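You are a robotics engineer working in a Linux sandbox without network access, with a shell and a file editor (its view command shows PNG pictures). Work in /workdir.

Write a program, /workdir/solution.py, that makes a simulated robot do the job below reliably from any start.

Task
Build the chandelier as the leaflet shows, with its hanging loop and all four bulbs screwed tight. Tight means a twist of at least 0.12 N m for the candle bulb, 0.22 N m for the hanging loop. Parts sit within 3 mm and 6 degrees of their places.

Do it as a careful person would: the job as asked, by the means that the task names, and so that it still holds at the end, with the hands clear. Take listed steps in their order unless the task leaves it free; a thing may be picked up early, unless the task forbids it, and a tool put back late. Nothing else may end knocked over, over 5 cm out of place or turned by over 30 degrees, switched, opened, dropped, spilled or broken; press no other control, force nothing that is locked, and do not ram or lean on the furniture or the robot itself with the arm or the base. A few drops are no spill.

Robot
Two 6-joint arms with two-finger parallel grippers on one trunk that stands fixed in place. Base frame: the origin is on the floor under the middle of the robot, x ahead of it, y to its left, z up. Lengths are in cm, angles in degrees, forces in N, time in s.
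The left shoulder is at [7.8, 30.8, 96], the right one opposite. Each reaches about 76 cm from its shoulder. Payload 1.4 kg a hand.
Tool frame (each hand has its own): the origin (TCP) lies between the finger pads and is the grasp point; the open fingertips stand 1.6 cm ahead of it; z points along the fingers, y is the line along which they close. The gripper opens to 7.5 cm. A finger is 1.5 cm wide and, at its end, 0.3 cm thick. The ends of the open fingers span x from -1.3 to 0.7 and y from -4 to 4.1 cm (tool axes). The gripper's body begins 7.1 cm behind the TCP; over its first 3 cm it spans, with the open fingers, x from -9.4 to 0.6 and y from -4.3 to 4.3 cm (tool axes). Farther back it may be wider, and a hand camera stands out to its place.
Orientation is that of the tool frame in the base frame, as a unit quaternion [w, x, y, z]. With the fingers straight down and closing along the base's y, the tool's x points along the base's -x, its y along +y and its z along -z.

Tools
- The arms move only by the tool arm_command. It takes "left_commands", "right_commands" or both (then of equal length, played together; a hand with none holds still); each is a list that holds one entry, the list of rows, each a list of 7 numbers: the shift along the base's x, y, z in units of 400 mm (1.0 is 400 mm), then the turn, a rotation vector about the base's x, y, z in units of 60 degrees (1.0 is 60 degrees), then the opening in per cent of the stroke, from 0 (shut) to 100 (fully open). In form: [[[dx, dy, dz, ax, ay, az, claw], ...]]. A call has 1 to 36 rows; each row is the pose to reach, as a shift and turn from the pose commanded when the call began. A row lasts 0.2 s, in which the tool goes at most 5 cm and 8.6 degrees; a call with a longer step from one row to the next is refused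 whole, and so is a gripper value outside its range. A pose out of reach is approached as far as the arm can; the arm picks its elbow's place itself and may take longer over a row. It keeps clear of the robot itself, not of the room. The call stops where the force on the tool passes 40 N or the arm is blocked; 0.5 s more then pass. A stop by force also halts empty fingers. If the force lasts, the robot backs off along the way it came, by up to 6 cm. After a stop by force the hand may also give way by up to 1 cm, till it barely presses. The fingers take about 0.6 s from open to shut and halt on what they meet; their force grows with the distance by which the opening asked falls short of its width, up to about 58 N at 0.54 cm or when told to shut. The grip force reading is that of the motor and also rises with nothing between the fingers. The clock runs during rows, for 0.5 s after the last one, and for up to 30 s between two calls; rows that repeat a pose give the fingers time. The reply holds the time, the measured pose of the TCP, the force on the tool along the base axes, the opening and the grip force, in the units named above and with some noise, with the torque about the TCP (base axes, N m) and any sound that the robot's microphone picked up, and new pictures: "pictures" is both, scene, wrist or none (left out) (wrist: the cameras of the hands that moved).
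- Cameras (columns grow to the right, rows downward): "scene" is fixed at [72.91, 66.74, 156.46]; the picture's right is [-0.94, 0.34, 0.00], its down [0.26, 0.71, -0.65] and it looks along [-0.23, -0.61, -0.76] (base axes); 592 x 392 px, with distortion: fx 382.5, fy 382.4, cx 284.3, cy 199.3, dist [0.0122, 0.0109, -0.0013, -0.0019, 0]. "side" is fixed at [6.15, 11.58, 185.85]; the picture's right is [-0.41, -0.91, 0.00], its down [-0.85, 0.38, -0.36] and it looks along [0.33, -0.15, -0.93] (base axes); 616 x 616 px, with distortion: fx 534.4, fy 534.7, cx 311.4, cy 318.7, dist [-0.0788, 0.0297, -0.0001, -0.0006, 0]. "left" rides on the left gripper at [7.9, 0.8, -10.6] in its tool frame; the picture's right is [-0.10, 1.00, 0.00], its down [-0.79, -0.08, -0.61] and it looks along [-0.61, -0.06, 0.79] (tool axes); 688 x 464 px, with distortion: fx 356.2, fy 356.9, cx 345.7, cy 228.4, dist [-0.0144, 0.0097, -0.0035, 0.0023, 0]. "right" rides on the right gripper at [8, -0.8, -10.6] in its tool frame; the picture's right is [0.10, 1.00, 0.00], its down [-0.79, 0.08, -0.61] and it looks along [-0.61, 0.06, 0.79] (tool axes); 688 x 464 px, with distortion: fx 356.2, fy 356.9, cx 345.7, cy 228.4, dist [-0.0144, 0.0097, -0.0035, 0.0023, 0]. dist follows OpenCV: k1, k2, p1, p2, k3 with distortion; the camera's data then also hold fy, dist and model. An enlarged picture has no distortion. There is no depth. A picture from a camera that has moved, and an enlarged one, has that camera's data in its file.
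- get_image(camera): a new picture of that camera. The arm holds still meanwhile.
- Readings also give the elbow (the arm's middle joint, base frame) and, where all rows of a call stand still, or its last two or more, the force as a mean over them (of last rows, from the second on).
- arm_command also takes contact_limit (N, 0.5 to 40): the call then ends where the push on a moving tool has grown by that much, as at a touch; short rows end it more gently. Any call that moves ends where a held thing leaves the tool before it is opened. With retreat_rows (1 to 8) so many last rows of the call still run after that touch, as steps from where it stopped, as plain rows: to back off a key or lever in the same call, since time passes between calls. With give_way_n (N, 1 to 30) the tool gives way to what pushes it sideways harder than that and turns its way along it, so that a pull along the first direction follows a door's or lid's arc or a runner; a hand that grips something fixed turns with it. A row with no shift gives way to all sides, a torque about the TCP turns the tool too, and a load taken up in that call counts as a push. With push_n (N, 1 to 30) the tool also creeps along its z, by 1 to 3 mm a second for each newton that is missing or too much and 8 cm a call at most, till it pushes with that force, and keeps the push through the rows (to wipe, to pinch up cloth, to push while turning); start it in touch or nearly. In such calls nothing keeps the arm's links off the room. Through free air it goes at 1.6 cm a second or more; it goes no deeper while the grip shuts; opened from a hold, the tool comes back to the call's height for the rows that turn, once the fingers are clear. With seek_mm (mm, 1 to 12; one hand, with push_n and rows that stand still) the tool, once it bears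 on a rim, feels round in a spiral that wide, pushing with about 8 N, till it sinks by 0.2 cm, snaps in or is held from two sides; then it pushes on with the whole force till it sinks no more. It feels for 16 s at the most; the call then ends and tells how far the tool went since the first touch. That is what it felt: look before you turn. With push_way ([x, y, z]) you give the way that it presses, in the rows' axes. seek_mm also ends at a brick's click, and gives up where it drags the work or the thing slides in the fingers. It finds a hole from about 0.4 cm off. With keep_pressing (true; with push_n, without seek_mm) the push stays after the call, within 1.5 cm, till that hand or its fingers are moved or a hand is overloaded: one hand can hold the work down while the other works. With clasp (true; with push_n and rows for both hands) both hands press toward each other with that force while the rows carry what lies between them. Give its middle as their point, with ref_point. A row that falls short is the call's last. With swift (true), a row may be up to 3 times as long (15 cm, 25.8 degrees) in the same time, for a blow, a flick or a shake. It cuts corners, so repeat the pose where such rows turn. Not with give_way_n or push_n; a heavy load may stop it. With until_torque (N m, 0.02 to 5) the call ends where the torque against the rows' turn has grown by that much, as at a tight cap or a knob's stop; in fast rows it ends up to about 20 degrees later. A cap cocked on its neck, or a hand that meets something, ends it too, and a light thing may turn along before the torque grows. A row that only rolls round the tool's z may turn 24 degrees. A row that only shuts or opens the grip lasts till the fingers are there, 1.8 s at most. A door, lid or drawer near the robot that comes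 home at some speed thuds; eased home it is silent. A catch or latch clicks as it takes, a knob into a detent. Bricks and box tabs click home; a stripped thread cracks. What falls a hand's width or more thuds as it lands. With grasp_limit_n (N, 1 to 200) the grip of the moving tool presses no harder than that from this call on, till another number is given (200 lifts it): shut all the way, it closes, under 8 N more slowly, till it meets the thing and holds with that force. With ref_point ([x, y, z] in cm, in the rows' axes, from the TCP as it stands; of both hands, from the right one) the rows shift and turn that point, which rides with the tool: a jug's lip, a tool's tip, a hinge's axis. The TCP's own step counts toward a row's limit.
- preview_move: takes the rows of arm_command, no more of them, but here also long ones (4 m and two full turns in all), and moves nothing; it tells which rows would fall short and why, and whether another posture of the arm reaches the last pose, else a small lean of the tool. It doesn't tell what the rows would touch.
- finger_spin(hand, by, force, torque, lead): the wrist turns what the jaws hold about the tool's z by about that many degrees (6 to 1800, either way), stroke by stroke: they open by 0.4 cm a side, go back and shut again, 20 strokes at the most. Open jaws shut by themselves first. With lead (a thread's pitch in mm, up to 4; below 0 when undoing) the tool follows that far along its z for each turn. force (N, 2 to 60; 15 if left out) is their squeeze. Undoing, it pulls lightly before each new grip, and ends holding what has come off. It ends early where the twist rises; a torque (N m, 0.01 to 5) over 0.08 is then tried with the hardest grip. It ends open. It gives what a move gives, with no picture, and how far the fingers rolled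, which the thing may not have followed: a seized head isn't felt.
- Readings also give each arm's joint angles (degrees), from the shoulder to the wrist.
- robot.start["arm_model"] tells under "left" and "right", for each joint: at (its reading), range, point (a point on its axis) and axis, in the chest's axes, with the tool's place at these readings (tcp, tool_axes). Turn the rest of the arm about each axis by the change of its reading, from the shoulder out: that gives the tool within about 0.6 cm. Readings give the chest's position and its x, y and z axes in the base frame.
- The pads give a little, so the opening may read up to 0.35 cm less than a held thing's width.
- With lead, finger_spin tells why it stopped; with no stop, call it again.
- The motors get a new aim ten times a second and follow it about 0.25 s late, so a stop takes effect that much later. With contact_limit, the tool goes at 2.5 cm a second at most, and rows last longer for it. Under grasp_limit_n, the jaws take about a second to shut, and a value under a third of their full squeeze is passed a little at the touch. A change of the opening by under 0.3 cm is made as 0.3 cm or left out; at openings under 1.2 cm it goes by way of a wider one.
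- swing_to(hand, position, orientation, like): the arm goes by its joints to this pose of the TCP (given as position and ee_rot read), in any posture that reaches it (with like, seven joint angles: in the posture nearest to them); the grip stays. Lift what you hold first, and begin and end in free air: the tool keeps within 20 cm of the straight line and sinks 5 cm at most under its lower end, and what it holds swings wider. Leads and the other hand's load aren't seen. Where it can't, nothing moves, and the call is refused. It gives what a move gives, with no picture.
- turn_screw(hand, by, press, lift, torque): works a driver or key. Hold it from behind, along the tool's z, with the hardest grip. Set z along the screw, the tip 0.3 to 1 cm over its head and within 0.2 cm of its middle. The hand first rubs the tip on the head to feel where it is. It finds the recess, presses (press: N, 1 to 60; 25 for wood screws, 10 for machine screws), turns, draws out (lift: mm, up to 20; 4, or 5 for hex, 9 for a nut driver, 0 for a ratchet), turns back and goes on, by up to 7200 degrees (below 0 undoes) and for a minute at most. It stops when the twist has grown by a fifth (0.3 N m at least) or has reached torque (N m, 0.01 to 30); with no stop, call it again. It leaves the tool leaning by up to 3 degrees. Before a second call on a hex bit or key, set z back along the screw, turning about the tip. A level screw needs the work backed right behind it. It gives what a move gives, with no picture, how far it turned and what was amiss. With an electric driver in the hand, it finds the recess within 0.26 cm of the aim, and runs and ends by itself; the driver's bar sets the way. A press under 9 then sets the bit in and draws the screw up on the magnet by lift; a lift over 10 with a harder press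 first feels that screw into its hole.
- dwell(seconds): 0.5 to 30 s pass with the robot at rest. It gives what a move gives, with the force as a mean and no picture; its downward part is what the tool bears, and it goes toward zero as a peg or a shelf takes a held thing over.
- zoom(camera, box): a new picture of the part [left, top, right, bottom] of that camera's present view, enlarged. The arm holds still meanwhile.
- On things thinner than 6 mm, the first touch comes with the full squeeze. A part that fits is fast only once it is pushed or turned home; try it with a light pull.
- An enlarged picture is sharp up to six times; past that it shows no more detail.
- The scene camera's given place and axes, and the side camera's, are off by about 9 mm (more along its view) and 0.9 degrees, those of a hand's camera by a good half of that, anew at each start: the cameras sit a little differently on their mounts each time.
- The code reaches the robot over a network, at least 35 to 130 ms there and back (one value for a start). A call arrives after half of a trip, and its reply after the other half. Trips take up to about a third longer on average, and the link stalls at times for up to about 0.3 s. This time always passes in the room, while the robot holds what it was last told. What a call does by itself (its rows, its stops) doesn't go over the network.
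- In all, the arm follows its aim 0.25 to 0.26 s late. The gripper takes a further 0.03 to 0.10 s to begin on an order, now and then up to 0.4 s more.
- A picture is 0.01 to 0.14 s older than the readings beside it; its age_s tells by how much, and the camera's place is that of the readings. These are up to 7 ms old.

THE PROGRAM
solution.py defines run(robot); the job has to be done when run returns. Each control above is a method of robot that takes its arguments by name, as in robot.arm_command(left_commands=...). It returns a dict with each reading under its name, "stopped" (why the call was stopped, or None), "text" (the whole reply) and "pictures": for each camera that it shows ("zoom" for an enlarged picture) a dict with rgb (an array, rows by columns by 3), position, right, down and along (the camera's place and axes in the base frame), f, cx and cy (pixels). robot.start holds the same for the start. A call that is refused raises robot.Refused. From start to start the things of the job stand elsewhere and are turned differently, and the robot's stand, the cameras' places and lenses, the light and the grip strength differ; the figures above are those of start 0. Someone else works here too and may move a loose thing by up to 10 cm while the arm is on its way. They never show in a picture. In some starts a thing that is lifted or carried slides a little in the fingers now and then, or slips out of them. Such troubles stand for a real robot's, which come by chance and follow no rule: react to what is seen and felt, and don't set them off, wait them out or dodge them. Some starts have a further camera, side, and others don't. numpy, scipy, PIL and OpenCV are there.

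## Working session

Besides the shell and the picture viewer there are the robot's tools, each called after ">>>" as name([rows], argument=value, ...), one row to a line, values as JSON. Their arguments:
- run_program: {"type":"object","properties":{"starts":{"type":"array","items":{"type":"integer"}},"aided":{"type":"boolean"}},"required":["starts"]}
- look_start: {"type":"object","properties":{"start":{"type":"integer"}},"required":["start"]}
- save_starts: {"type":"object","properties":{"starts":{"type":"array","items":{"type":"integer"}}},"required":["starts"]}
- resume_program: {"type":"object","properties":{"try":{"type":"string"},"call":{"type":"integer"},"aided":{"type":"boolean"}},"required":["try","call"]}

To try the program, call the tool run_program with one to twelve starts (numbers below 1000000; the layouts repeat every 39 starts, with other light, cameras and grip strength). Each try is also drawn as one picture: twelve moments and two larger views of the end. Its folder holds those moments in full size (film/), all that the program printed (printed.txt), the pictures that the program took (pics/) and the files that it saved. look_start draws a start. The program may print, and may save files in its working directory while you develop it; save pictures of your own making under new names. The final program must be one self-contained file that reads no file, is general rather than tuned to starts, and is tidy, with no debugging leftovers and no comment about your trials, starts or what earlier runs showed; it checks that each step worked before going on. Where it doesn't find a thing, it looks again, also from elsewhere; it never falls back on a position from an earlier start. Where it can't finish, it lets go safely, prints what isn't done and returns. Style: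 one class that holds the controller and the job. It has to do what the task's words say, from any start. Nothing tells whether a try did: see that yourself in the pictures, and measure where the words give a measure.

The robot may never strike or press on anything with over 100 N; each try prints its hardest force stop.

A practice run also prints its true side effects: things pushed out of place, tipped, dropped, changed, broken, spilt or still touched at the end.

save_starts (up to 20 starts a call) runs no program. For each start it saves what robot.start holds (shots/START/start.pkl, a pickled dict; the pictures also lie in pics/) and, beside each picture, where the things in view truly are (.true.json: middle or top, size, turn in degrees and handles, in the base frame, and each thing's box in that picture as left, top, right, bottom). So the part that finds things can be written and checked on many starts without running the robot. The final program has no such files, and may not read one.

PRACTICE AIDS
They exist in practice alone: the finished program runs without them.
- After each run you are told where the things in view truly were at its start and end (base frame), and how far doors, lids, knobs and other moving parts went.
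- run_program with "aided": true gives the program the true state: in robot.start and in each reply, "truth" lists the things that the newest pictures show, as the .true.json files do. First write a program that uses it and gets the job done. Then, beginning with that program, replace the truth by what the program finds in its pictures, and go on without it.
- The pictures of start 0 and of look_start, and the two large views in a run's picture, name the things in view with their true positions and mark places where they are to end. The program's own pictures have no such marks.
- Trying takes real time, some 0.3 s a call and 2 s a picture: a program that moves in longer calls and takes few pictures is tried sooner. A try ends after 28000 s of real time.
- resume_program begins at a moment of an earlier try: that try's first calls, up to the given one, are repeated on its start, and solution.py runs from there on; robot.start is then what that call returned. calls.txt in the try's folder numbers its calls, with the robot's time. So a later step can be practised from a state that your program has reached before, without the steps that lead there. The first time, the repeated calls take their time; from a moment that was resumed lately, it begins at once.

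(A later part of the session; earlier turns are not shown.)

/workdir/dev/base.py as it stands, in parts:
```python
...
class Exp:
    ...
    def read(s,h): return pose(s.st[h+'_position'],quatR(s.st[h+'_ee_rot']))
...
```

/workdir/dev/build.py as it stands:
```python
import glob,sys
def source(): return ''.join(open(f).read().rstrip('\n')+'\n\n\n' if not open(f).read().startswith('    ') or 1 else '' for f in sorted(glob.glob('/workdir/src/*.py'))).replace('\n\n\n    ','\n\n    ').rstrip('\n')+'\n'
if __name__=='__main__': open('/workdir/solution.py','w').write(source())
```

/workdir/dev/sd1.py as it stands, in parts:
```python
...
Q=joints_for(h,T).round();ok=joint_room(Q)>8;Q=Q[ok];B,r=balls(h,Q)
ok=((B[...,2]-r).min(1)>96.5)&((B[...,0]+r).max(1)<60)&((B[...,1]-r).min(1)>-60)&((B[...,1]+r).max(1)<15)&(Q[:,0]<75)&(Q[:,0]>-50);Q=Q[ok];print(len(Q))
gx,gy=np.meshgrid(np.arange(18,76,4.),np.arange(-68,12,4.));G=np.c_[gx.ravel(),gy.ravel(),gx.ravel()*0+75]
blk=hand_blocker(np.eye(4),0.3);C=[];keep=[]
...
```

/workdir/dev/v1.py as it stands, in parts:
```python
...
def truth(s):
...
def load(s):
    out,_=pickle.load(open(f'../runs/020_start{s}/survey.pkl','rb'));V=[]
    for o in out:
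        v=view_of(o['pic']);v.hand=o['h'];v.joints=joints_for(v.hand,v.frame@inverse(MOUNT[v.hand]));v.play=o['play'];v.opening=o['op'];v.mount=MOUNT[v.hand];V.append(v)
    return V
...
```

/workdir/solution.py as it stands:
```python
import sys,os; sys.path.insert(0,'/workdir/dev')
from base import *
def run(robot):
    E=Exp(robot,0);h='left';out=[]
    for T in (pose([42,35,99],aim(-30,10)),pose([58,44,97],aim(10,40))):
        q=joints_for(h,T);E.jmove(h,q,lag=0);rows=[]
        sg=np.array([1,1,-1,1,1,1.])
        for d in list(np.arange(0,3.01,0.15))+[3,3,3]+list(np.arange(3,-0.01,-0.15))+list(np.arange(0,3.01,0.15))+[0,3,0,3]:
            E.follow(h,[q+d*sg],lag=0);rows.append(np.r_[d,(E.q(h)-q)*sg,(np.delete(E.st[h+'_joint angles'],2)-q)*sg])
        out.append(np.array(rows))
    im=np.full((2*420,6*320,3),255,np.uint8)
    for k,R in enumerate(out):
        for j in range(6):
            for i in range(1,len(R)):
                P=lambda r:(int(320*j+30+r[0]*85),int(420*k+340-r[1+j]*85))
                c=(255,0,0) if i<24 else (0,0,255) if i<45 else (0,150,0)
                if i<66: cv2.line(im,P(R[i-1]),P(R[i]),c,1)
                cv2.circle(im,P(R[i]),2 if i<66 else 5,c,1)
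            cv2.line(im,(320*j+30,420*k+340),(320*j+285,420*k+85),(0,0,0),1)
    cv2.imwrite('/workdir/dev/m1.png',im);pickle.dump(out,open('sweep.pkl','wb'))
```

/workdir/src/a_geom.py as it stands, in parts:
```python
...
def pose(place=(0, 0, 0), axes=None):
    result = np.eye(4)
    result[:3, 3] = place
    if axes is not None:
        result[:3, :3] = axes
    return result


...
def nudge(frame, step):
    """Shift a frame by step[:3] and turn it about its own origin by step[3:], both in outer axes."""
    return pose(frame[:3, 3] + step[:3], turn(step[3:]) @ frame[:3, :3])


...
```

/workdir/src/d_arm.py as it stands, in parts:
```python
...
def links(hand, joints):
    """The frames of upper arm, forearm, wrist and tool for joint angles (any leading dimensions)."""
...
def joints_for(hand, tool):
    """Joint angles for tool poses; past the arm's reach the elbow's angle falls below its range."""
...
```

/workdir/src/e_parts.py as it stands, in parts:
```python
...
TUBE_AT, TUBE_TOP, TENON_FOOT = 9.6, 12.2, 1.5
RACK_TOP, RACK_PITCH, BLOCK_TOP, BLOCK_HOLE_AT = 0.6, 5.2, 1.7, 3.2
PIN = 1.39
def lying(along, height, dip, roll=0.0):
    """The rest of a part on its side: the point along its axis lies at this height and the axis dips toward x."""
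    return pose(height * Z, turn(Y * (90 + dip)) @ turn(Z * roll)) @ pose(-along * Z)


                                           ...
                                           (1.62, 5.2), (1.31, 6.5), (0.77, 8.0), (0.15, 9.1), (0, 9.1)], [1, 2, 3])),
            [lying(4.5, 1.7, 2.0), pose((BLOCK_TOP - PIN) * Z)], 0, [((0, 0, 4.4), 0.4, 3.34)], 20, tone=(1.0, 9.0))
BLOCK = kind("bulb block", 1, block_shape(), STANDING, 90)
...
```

View /workdir/dev/m1.png

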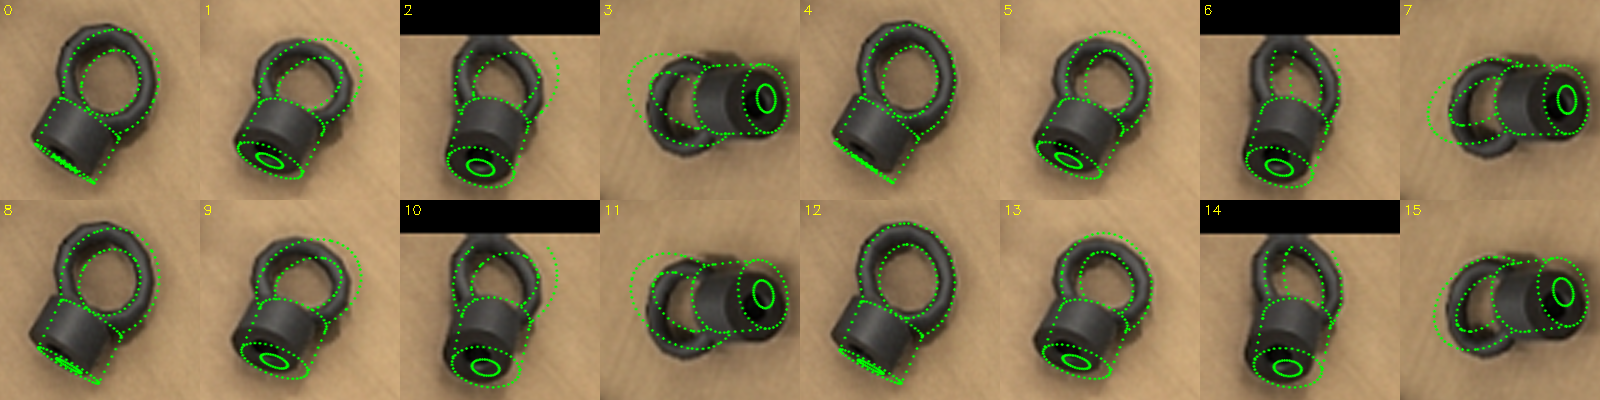

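```bash
cd /workdir; python - <<'E'
s=open('src/e_parts.py').read()
s=s.replace("0.6, 5.2, 1.7, 3.2","0.6, 5.2, 1.9, 3.2").replace("lying(4.5, 1.7, 2.0)","lying(4.5, 1.64, 2.6)")
open('src/e_parts.py','w').write(s)
E
cd dev; ls ../runs/*/log.pkl; cat lag1.py | head -40; cat > k1.py <<'E'
import glob,pickle
from build import source
exec(source())
np.set_printoptions(precision=3,suppress=True,linewidth=170)
def quatR(q): return Rotation.from_quat([q[1],q[2],q[3],q[0]]).as_matrix()
def jac(h,q):
    t=links(h,q)[3];return np.array([gap(links(h,q+1e-3*e)[3],t)/1e-3 for e in np.eye(6)])
rows=[]
for f in sorted(glob.glob('../runs/*/log.pkl')):
    try: L=pickle.load(open(f,'rb'))
    except Exception as e: print(f,e);continue
    if not isinstance(L,list) or not isinstance(L[0],dict) or 'state' not in L[0]: continue
    st=pickle.load(open('../shots/0/start.pkl','rb'))
    if not f.split('/')[2].endswith('start0'): continue
    aimed={h:pose(st[h+'_position'],quatR(st[h+'_ee_rot'])) for h in SIDE};n0=len(rows)
    for c in L:
        if c['name'] not in('arm_command','get_image','zoom','dwell'): break
        if c['name']!='arm_command': continue
        if c['reply']['stopped'] or 'push_n' in c['args']: break
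        for h in SIDE:
            if h+'_commands' in c['args']:
                aimed[h]=nudge(aimed[h],np.array(c['args'][h+'_commands'][0][-1][:6])*([40]*3+[60]*3));s=c['state']
                q=joints_for(h,pose(s[h+'_position'],quatR(s[h+'_ee_rot'])));J=jac(h,q);tau=J[:,:3]@np.array(s[h+'_force'])*0.573+J[:,3:]@np.array(s[h+'_torque'])
                rows.append(np.r_[joints_for(h,aimed[h])-q,tau])
    print(f,len(rows)-n0,np.abs(np.array(rows[n0:])).max(0) if len(rows)>n0 else '')
R=np.array(rows)
for j in range(6):
    ok=np.abs(R[:,j])<15;p=np.polyfit(R[ok,j],R[ok,6+j],1);print(j,p,'kp',np.degrees(p[0]),np.std(R[ok,6+j]-np.polyval(p,R[ok,j])))
E
OMP_NUM_THREADS=1 python k1.py
```

```text
../runs/004_start0/log.pkl
../runs/005_start0/log.pkl
../runs/005_start11/log.pkl
../runs/005_start6/log.pkl
../runs/007_start0/log.pkl
../runs/008_start0/log.pkl
../runs/009_start0/log.pkl
../runs/010_start0/log.pkl
../runs/011_start0/log.pkl
../runs/012_start0/log.pkl
../runs/013_start0/log.pkl
../runs/014_start0/log.pkl
../runs/015_start0/log.pkl
../runs/016_start0/log.pkl
../runs/017_start0/log.pkl
../runs/018_start0/log.pkl
../runs/019_start0/log.pkl
from base import *
def torques(h,q):
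    upper,fore,wrist,tool=links(h,q)
    places=[f[...,:3,3] for f in(upper,fore,wrist)]+[tool[...,:3,3]-tool[...,:3,:3]@(HAND-3*Z)]
    out=[(p*about(2,-SIDE[h]*q[...,0])[...,0]).sum(-1)*0.098 for p in places]
    m=[(1.4,(out[0]+out[1])/2),(0.9,(out[1]+out[2])/2),(0.4,out[2]),(0.9,out[3])]
    t=[sum(a*(p-out[k]) for a,p in m[f:]) for k,f in enumerate((0,1,3))]
    return np.stack([t[0]*0,*t,t[0]*0,t[0]*0],-1)
D={}
for s in (1,2,3,7,8,9,13,17):
    out,lag=pickle.load(open(f'../runs/020_start{s}/survey.pkl','rb'));D[s]=lag
import cv2
im=np.full((3*260,6*320,3),255,np.uint8)
cols=[(255,0,0),(0,160,0),(0,0,255),(0,160,200),(200,0,200),(160,160,0),(0,0,0),(120,120,120)]
for si,(s,lag) in enumerate(D.items()):
  for h in SIDE:
    L=[l for l in lag if l['h']==h];cmd=np.array([l['cmd'] for l in L]);q=np.array([l['q'] for l in L]);prev=np.array([l['prev'] for l in L]);e=cmd-q;tq=torques(h,q);mv=cmd-prev
    dq=np.diff(q,axis=0,prepend=q[:1]);row=[]
    for j in range(6):
        ok=(np.abs(dq[:,j])>0.15)&(np.abs(e).max(1)<4);sg=np.sign(dq[ok,j]);A=np.c_[sg,sg*np.abs(tq[ok,j]),np.ones(ok.sum()),tq[ok,j]]
        x=np.linalg.lstsq(A,e[ok,j],rcond=1e-6)[0];row.append(' '.join(f'{v:.2f}' for v in (x if j in(1,2,3) else x[[0,2]]))+f' ~{np.std(A@x-e[ok,j]):.2f}')
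        for i in np.flatnonzero(ok):
            big=abs(mv[i,j])>4
            if j in(1,2,3): cv2.circle(im,(int(320*j+30+tq[i,j]*(22 if j<3 else 100)),int(130-e[i,j]*60)),2,cols[si],-1 if big else 1)
            cv2.circle(im,(int(320*j+160+np.clip(mv[i,j]/L[i]['n'],-5,5)*30),int(390-e[i,j]*100)),2,cols[si],-1 if big else 1)
            cv2.circle(im,(int(320*j+160+np.clip(dq[i,j],-3,3)*50),int(650-e[i,j]*100)),2,cols[si],-1 if L[i]['hold'] else 1)
    print(s,h[0],' | '.join(row))
for y in(130,390,650): cv2.line(im,(0,y),(2000,y),(0,0,0),1)
cv2.imwrite('m1.png',im)
../runs/004_start0/log.pkl 82 [ 14.366  11.982  15.785   3.659   0.664 208.188   0.524   0.88    2.508   1.784   0.266   0.177]
../runs/005_start0/log.pkl 120 [0.573 1.269 1.215 0.954 0.492 0.762 0.749 2.148 3.697 3.243 0.386 0.609]
../runs/007_start0/log.pkl 76 [11.562 13.945 24.581 17.119  5.581  8.611  1.616  9.673  4.417  3.447  0.765  0.36 ]
../runs/008_start0/log.pkl 0 
../runs/009_start0/log.pkl 10 [0.258 1.382 1.565 0.807 0.763 0.326 0.437 2.528 3.913 3.615 0.269 0.419]
../runs/010_start0/log.pkl 0 
../runs/011_start0/log.pkl 9 [0.419 2.033 0.625 1.164 0.402 0.536 0.629 2.038 0.968 0.998 0.205 0.198]
../runs/012_start0/log.pkl 10 [ 56.474  15.832  34.013 136.894  31.667  21.296   2.033   1.458   0.62    0.378   0.436   0.119]
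../runs/013_start0/log.pkl 3 [54.572 63.981 31.111 19.976 76.655 40.805  2.481  0.304  1.233  0.615  0.406  0.242]
../runs/014_start0/log.pkl 10 [ 94.89   63.772 101.931 108.505  93.949 129.508   2.246   1.28    3.011   2.718   0.371   0.343]
../runs/015_start0/log.pkl 22 [39.544 48.789 50.165  6.84   4.336 36.619  0.646  1.149  3.224  3.144  0.269  0.323]
../runs/016_start0/log.pkl 13 [39.455 48.852 49.068  6.274  4.26  36.022  0.542  1.168  2.423  2.162  0.296  0.289]
../runs/017_start0/log.pkl 52 [39.518 49.148 51.717  6.511  4.376 36.23   0.82   1.521  3.239  3.674  0.346  0.406]
../runs/018_start0/log.pkl 49 [46.806 54.081 59.956  6.259  5.822 58.533  1.115  2.876  3.916  3.402  0.257  1.714]
../runs/019_start0/log.pkl 18 [0.605 6.309 4.553 6.718 2.412 0.702 0.655 9.053 7.353 2.753 0.293 0.172]
0 [-0.023 -0.045] kp -1.298075600316489 0.29852841663616647
1 [-0.037  0.185] kp -2.0941684184028655 1.3567042752842418
2 [-0.108  0.236] kp -6.213917544589712 1.518009262600644
3 [-0.102 -0.01 ] kp -5.824538110544558 1.1875615590690933
4 [0.009 0.023] kp 0.5284089327539552 0.15206726008724483
5 [-0.005  0.011] kp -0.27460183302114716 0.13301147111039266
```

```bash
cd /workdir/dev; cat > k2.py <<'E'
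import glob,pickle
from build import source
exec(source())
np.set_printoptions(precision=2,suppress=True,linewidth=190)
def quatR(q): return Rotation.from_quat([q[1],q[2],q[3],q[0]]).as_matrix()
def jac(h,q):
    t=links(h,q)[3];return np.array([gap(links(h,q+1e-3*e)[3],t)/1e-3 for e in np.eye(6)])
L=pickle.load(open('../runs/019_start0/log.pkl','rb'))
st=pickle.load(open('../shots/0/start.pkl','rb'))
aimed={h:pose(st[h+'_position'],quatR(st[h+'_ee_rot'])) for h in SIDE}
for c in L:
    if c['name']!='arm_command': continue
    for h in SIDE:
        if h+'_commands' in c['args']:
            aimed[h]=nudge(aimed[h],np.array(c['args'][h+'_commands'][0][-1][:6])*([40]*3+[60]*3));s=c['state']
            q=joints_for(h,pose(s[h+'_position'],quatR(s[h+'_ee_rot'])));J=jac(h,q)
            print(c['n'],h[0],np.array(s[h+'_position']),'lag',joints_for(h,aimed[h])-q,'lever',J[:,2]*0.573,'F',np.array(s[h+'_force']),np.array(s[h+'_torque']),s[h+'_opening'])
E
OMP_NUM_THREADS=1 python k2.py; cat e13.py
```

```text
1 l [ 35.44   8.99 102.65] lag [ 0.3  -0.08 -0.27 -0.02  0.01  0.35] lever [ 0.   -0.34 -0.34 -0.09 -0.01 -0.  ] F [ 4.3 -1.7  2.7] [ 0.06 -0.03 -0.03] 3.8
2 l [34.82 -5.34 94.76] lag [ 0.31  0.69  0.03 -0.39 -0.39 -0.01] lever [ 0.   -0.44 -0.36 -0.12 -0.02 -0.  ] F [-4.2  4.5 -1. ] [-0.06 -0.02  0.07] 3.8
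4 l [35.78 -9.99 89.54] lag [ 0.2   0.67 -0.54 -0.67  0.32  0.61] lever [ 0.   -0.48 -0.36 -0.12 -0.02 -0.  ] F [-3.1  4.5 -0.2] [ 0.06  0.03 -0.05] 3.8
5 l [ 35.94 -10.15  89.57] lag [ 0.19  0.65 -0.56 -0.42  0.44  0.7 ] lever [ 0.   -0.48 -0.36 -0.12 -0.02 -0.  ] F [-2.6  5.2  0.1] [-0.02  0.01 -0.04] 3.8
6 l [ 35.94 -10.15  89.55] lag [ 0.18  0.62 -0.59 -0.12  0.5   0.64] lever [ 0.   -0.48 -0.36 -0.12 -0.02 -0.  ] F [-3.4  3.1 -0.1] [ 0.01 -0.02 -0.05] 3.8
7 l [ 35.98 -10.14  89.59] lag [ 0.12  0.56 -0.43 -0.04  0.21  0.32] lever [ 0.   -0.48 -0.36 -0.12 -0.02 -0.  ] F [-0.5  1.8 -0.1] [ 0.05  0.01 -0.06] 3.8
8 l [ 36.15 -10.08  89.54] lag [ 0.16  0.56 -0.65  0.41 -0.31  0.08] lever [ 0.   -0.48 -0.36 -0.12 -0.01 -0.  ] F [0.  0.9 1.5] [ 0.13 -0.05  0.  ] 0.95
9 l [36.01 -9.96 89.66] lag [ 0.19 -1.25 -1.41  1.66 -0.63 -0.1 ] lever [ 0.   -0.48 -0.36 -0.12 -0.02 -0.  ] F [ 1.3 -0.4 -6.3] [-0.16 -0.13  0.09] 0.95
10 l [35.71 -9.26 89.64] lag [-0.06 -1.84 -1.82  0.34 -0.76  0.42] lever [ 0.   -0.47 -0.35 -0.11 -0.02 -0.  ] F [ 0.2 -1.9 -6.9] [-0.1  -0.13  0.07] 0.95
11 l [35.37 -8.78 89.62] lag [-0.29 -2.39 -2.65 -0.06 -0.65  0.49] lever [ 0.   -0.47 -0.34 -0.1  -0.02 -0.  ] F [ -3.    4.7 -11.1] [-0.25 -0.32 -0.08] 0.95
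12 l [34.87 -8.04 89.59] lag [-0.26 -2.89 -3.22 -1.63 -0.83  0.46] lever [ 0.   -0.46 -0.33 -0.09 -0.02 -0.  ] F [ -3.2   3.  -13.4] [-0.27 -0.25 -0.04] 0.95
13 l [33.83 -6.68 89.87] lag [-0.25 -3.54 -4.55 -4.51 -0.93  0.47] lever [ 0.   -0.44 -0.32 -0.07 -0.02  0.  ] F [ -6.    5.7 -16.7] [-0.31 -0.24 -0.04] 0.95
14 l [34.31 -7.25 89.57] lag [-0.2  -3.09 -1.94 -5.6  -0.83  0.47] lever [ 0.   -0.45 -0.32 -0.08 -0.02  0.  ] F [ 0.6 -2.6 -6.9] [ 0.07 -0.21  0.  ] 0.95
15 l [34.11 -6.95 89.97] lag [-0.16 -3.81 -4.11 -4.05 -0.83  0.45] lever [ 0.   -0.44 -0.32 -0.08 -0.02  0.  ] F [ -4.1   4.1 -15.5] [-0.28 -0.18 -0.04] 0.95
16 l [34.31 -7.21 89.56] lag [-0.2  -3.13 -1.84 -5.78 -0.95  0.35] lever [ 0.   -0.45 -0.32 -0.08 -0.02  0.  ] F [ 1.2 -2.8 -7.9] [ 0.06 -0.16  0.02] 0.95
17 l [34.1  -6.9  89.86] lag [-0.15 -3.88 -4.21 -4.01 -0.91  0.48] lever [ 0.   -0.44 -0.32 -0.08 -0.02  0.  ] F [ -4.    4.2 -16.3] [-0.25 -0.17 -0.02] 0.95
19 l [51.48  2.64 89.69] lag [-0.6  -3.   -3.89 -3.92  2.41 -0.28] lever [ 0.   -0.51 -0.33 -0.08  0.01 -0.  ] F [ -0.6  -0.3 -13.5] [-0.2  -0.18 -0.04] 0.96
20 l [53.81  3.26 90.87] lag [-0.17 -6.31 -4.5  -6.72  1.45 -0.26] lever [ 0.   -0.53 -0.35 -0.1   0.02 -0.  ] F [  1.3  -0.6 -17.4] [-0.07 -0.02  0.01] 0.96
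21 l [52.33  3.69 89.49] lag [  0.15 -10.25  -5.58 -12.66   1.41  -0.68] lever [ 0.   -0.51 -0.33 -0.08  0.01 -0.  ] F [ -0.6  -1.2 -12.2] [-0.13 -0.24 -0.03] 0.89
22 l [53.4   2.77 90.23] lag [  0.37  -8.4  -11.9  -15.56   1.15  -0.56] lever [ 0.   -0.53 -0.35 -0.1   0.01 -0.  ] F [ -2.5   1.8 -14.9] [-0.01 -0.11  0.09] 0.96
23 l [53.83  2.41 89.67] lag [  0.37  -7.66  -4.66 -18.72   0.78  -0.42] lever [ 0.   -0.53 -0.36 -0.12  0.01 -0.  ] F [-0.3  2.  -3.5] [0.11 0.14 0.  ] 0.96
24 l [54.67  1.81 89.67] lag [  0.46  -6.41  -5.15 -18.73   0.4   -0.09] lever [ 0.   -0.54 -0.37 -0.13  0.01 -0.  ] F [-3.1  2.1  0.3] [0.07 0.22 0.04] 0.96
25 l [54.65  1.78 89.65] lag [  0.55  -5.95  -5.4  -18.18   0.14   0.26] lever [ 0.   -0.54 -0.37 -0.13  0.01 -0.  ] F [-7.1  5.1 -2.3] [0.01 0.12 0.01] 0.96
26 l [54.76  1.69 89.63] lag [  0.66  -5.76  -5.24 -17.69   0.02   0.53] lever [ 0.   -0.54 -0.37 -0.13  0.01 -0.  ] F [-9.9  8.2 -1.4] [0.12 0.01 0.05] 0.96
27 l [54.79  1.73 89.66] lag [  0.37  -7.57  -2.73 -16.26   0.8   -0.25] lever [ 0.   -0.54 -0.37 -0.13  0.01 -0.  ] F [ 4.4 -1.9  3.1] [ 0.02  0.18 -0.02] 0.96
28 l [54.77  1.76 89.6 ] lag [  0.37  -7.3   -2.29 -16.77   0.73  -0.22] lever [ 0.   -0.54 -0.37 -0.13  0.01 -0.  ] F [-4.6  2.8  1.1] [0.06 0.05 0.07] 0.96
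29 l [56.18  0.8  90.83] lag [  0.26  -7.26  -2.27 -11.93   0.58  -0.33] lever [ 0.   -0.56 -0.39 -0.15  0.01 -0.  ] F [ 1.1 -0.6 -1.1] [ 0.03  0.1  -0.02] 3.76
30 l [52.15  2.28 99.18] lag [ 0.39 -5.07 -6.76 -8.3   1.32 -0.48] lever [ 0.   -0.52 -0.4  -0.15  0.01 -0.  ] F [ 5.9 -3.   0.5] [-0.03 -0.05 -0.02] 3.76
import sys,os; sys.path.insert(0,'/workdir/dev')
from base import *
SURVEY=np.array([(-7,27,87,72,37,104),(3,29,82,58,47,108),(9,13,99,52,51,105),(21,41,40,77,101,107),(-21,29,65,71,78,109),(-32,9,106,58,47,106),(-37,-28,127,58,66,109),(8,-24,131,58,130,-103),(46,-16,133,70,145,-65),(-23,28,71,73,103,-59)],float)
PARK=np.array([-45,-35,115,75,90,0.])
def run(robot):
    E=Exp(robot,0);E.log=type('L',(list,),{'append':lambda s,x:None})();out=[];lag=[]
    def go(h,q1,speed=3.5,hold=0):
        q0=joints_for(h,E.aimed[h]);T=links(h,q0+(q1-q0)*np.linspace(0,1,21)[:,None])[3];g=np.array([gap(b,a) for a,b in zip(T,T[1:])])
        n=int(np.ceil(max(np.linalg.norm(g[:,:3],axis=1).max()*20/speed,np.linalg.norm(g[:,3:],axis=1).max()*20/speed/2,1)))
        r=E.follow(h,q0+(q1-q0)*(np.arange(1,n+1)/n)[:,None],lag=0,hold=hold)
        lag.append(dict(h=h,cmd=q1.copy(),prev=q0,n=n,hold=hold,q=E.q(h),ja=E.st[h+'_joint angles'],F=E.st[h+'_force'],stop=r['stopped']))
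        if r['stopped']: print('stop',h,q1,r['stopped'])
    def high(h,q1):
        q0=E.q(h);m=(q0+q1)/2
        while links(h,m)[3][2,3]<104: m[1]-=2;m[2]-=1
        if np.abs(q1-q0).max()>30: go(h,m)
        go(h,q1)
    for h in SIDE: E.claw[h]=0;high(h,PARK)
    rng=np.random.default_rng(int(abs(robot.start['left_position'][1])*100))
    for h in SIDE:
        for q in SURVEY:
            q0=E.q(h);high(h,q);p=robot.get_image(camera=h)['pictures'][h];out.append(dict(h=h,pic=p,q=E.q(h),play=np.sign(lag[-1]['cmd'][0]-lag[-1]['prev'][0]),op=E.st[h+'_opening']))
        for k in range(7):
            while 1:
                far=h=='left' and k%2
                T=pose([rng.uniform(50,66),rng.uniform(42,50),100] if far else [rng.uniform(28,52),SIDE[h]*rng.uniform(5,45),101],aim(rng.uniform(-120,120),rng.uniform(-20,60)));q=joints_for(h,T)
                if joint_room(q)>9 and carry(T,[8.4,0,-12.2])[2]>99: break
            high(h,q)
            for j in range(5): go(h,q+rng.choice([-1,1],6)*rng.uniform(0.1,1.6,6),speed=rng.choice([0.4,1,3]),hold=rng.choice([0,0,3]))
        high(h,PARK)
    pickle.dump((out,lag),open('survey.pkl','wb'))
```

```bash
cd /workdir/dev; sed -i 's/(B\[...,1\]-r).min(1)>-60/(B[...,1]-r).min(1)>-53/; s/np.arange(18,76,4.),np.arange(-68,12,4.)/np.arange(16,76,4.),np.arange(-68,12,4.)/' sd1.py; time OMP_NUM_THREADS=1 python sd1.py; cat > /tmp/d3.py <<'E'
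import sys; sys.path.insert(0,'/workdir/dev')
from v2 import *
P=[]
for s in range(20):
    T=truth(s);a=[t for t in T if t.kind is ARM];x0=min(t.frame[0,3] for t in a);y0=a[0].frame[1,3]+4.95
    p=np.array([t.frame[:2,3] for t in T if t.kind is not ARM]);print(s,round(x0,1),round(y0,1),'x',p[:,0].min(),p[:,0].max(),'y',p[:,1].min(),p[:,1].max(),'rel',(p.min(0)-[x0,y0]).round(1),(p.max(0)-[x0,y0]).round(1),'hub',[t.frame[:2,3] for t in T if t.kind is HUB])
E
python /tmp/d3.py
```

```text
7435
1622
1.8572826173098766 0.1261068055743838
1.8541728737953902 0.12903287394016905
1.8109209485628943 0.12338368236988992
1.8109209485628943 0.12338368236988992
1.8109209485628943 0.12338368236988992
[[74, 0, 116, 79, 129, -74], [8, -24, 131, 58, 130, -103], [-8, 26, 89, 74, 36, 70], [-21, 29, 65, 71, 78, 109], [9, 13, 99, 52, 51, 105], [32, -2, 122, 53, 141, -85], [-21, 12, 85, 67, 112, -50], [-23, 29, 73, 77, 51, 99], [21, 41, 40, 77, 101, 107], [26, 34, 63, 52, 92, -80]]
[[1 1 1 1 0 0 1 1 1 1 1 1 1 1 0]
 [1 1 1 1 1 2 2 1 1 1 2 2 1 1 1]
 [1 2 2 2 2 3 3 3 3 2 2 2 1 2 1]
 [1 2 2 2 3 3 3 3 3 2 2 3 2 2 2]
 [2 2 3 3 4 4 3 3 3 2 4 3 3 2 2]
 [2 3 3 4 4 4 4 4 3 3 4 3 3 2 2]
 [3 3 5 4 4 4 4 4 4 4 4 4 3 3 2]
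 [3 4 3 4 4 4 5 4 4 4 4 4 3 3 1]
 [2 3 4 4 5 4 5 4 5 5 5 4 3 2 1]
 [3 3 3 4 3 5 6 4 5 5 6 4 3 2 1]
 [2 2 2 2 3 5 6 6 5 6 4 4 3 2 2]
 [2 3 3 3 3 3 5 6 5 5 4 4 4 5 4]
 [1 3 3 3 4 3 3 4 4 4 4 3 5 5 4]
 [2 3 3 3 4 4 3 3 4 4 3 5 5 5 3]
 [2 2 3 4 4 4 3 4 4 4 6 6 4 3 3]
 [2 2 3 4 4 4 5 3 3 2 4 4 4 3 2]
 [2 2 3 3 4 5 5 4 3 4 3 3 3 3 2]
 [2 3 3 3 4 4 4 4 4 4 3 3 3 2 2]
 [1 3 3 3 4 4 4 4 4 4 3 3 2 2 1]
 [1 1 3 3 3 3 4 4 3 3 2 2 2 1 1]]
[[ 24.98 -11.59 113.44]
 [ 28.59 -39.9  115.38]
 [ 40.43 -23.2  113.86]
 [ 53.23 -34.29 113.79]
 [ 39.96 -11.25 114.53]
 [ 33.96 -27.22 113.74]
 [ 28.04 -50.76 113.89]
 [ 49.19 -33.82 115.58]
 [ 49.86  -1.72 112.3 ]
 [ 54.   -20.51 109.02]]
[[ 24.98 -13.69 100.3 ]
 [ 29.63 -40.78 102.16]
 [ 42.53 -19.1  101.38]
 [ 52.52 -39.8  101.71]
 [ 42.23 -10.33 101.45]
 [ 36.93 -29.16 100.93]
 [ 36.03 -51.55 103.29]
 [ 49.15 -33.29 102.29]
 [ 55.1  -10.13 103.42]
 [ 56.19 -10.98 100.  ]]
[0.06 0.14 0.41 0.24 0.05 0.35 0.05 0.04 0.11 0.05 0.07 0.01 0.08 0.14 0.02 0.03 0.08 0.05 0.04 0.04 0.34]
[np.float64(59.0), np.float64(31.0), np.float64(40.0), np.float64(37.0), np.float64(37.0), np.float64(36.0), np.float64(34.0), np.float64(49.0), np.float64(36.0), np.float64(35.0)]
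0 33.5 20.9 x 36.3 68.5 y -58.6 45.9 rel [  2.8 -79.5] [35. 25.] hub [array([36.3, -8.4])]
1 28.5 15.9 x 26.6 73.0 y -58.9 31.1 rel [ -1.9 -74.8] [44.5 15.2] hub [array([54.4, -9.4])]
2 23.5 20.9 x 23.9 62.1 y -51.6 44.0 rel [  0.4 -72.5] [38.6 23.1] hub [array([53.1,  5.6])]
3 28.5 30.9 x 27.4 60.2 y -39.4 48.6 rel [ -1.1 -70.3] [31.7 17.7] hub [array([42.7, 12.9])]
4 28.5 20.9 x 25.4 67.0 y -43.6 41.3 rel [ -3.1 -64.5] [38.5 20.4] hub [array([56.2, -1.4])]
5 33.5 20.9 x 34.3 65.9 y -53.6 37.2 rel [  0.8 -74.5] [32.4 16.3] hub [array([45.5, -2.3])]
6 28.5 20.9 x 34.1 64.1 y -51.6 41.4 rel [  5.6 -72.5] [35.6 20.5] hub [array([47.5,  3.7])]
7 23.5 25.9 x 24.0 58.6 y -41.5 41.9 rel [  0.5 -67.4] [35.1 16. ] hub [array([28.1, -6.1])]
8 33.5 15.9 x 38.0 65.3 y -58.3 38.4 rel [  4.5 -74.2] [31.8 22.5] hub [array([38. , -4.2])]
9 28.5 30.9 x 25.1 55.3 y -38.2 54.1 rel [ -3.4 -69.1] [26.8 23.2] hub [array([54.4, 14.4])]
10 28.5 25.9 x 31.1 74.2 y -39.1 44.7 rel [  2.6 -65. ] [45.7 18.8] hub [array([53.2, 10.8])]
11 28.5 35.9 x 26.9 61.4 y -39.4 51.8 rel [ -1.6 -75.3] [32.9 15.9] hub [array([44.6,  8. ])]
12 33.5 30.9 x 32.5 59.3 y -40.5 48.8 rel [ -1.  -71.4] [25.8 17.9] hub [array([48.2,  1.7])]
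13 23.5 15.9 x 33.0 68.2 y -59.8 30.6 rel [  9.5 -75.7] [44.7 14.7] hub [array([48., -4.]), array([48. , -3.9])]
14 23.5 35.9 x 22.4 56.9 y -35.8 55.1 rel [ -1.1 -71.7] [33.4 19.2] hub [array([41.3,  8.9])]
15 28.5 15.9 x 27.2 64.2 y -64.3 31.4 rel [ -1.3 -80.2] [35.7 15.5] hub [array([ 39.6, -10.6])]
16 33.5 25.9 x 33.3 71.5 y -49.6 43.6 rel [ -0.2 -75.5] [38.  17.7] hub [array([52.4,  7.1])]
17 33.5 25.9 x 30.0 69.4 y -40.6 44.8 rel [ -3.5 -66.5] [35.9 18.9] hub [array([33.5,  7.7])]
18 23.5 25.9 x 30.9 55.9 y -43.0 45.3 rel [  7.4 -68.9] [32.4 19.4] hub [array([46.4,  3.3])]
19 23.5 20.9 x 22.5 70.9 y -52.1 37.5 rel [ -1. -73.] [47.4 16.6] hub [array([29.8, -4.7])]
real	0m2.751s
user	0m2.509s
sys	0m0.113s
```

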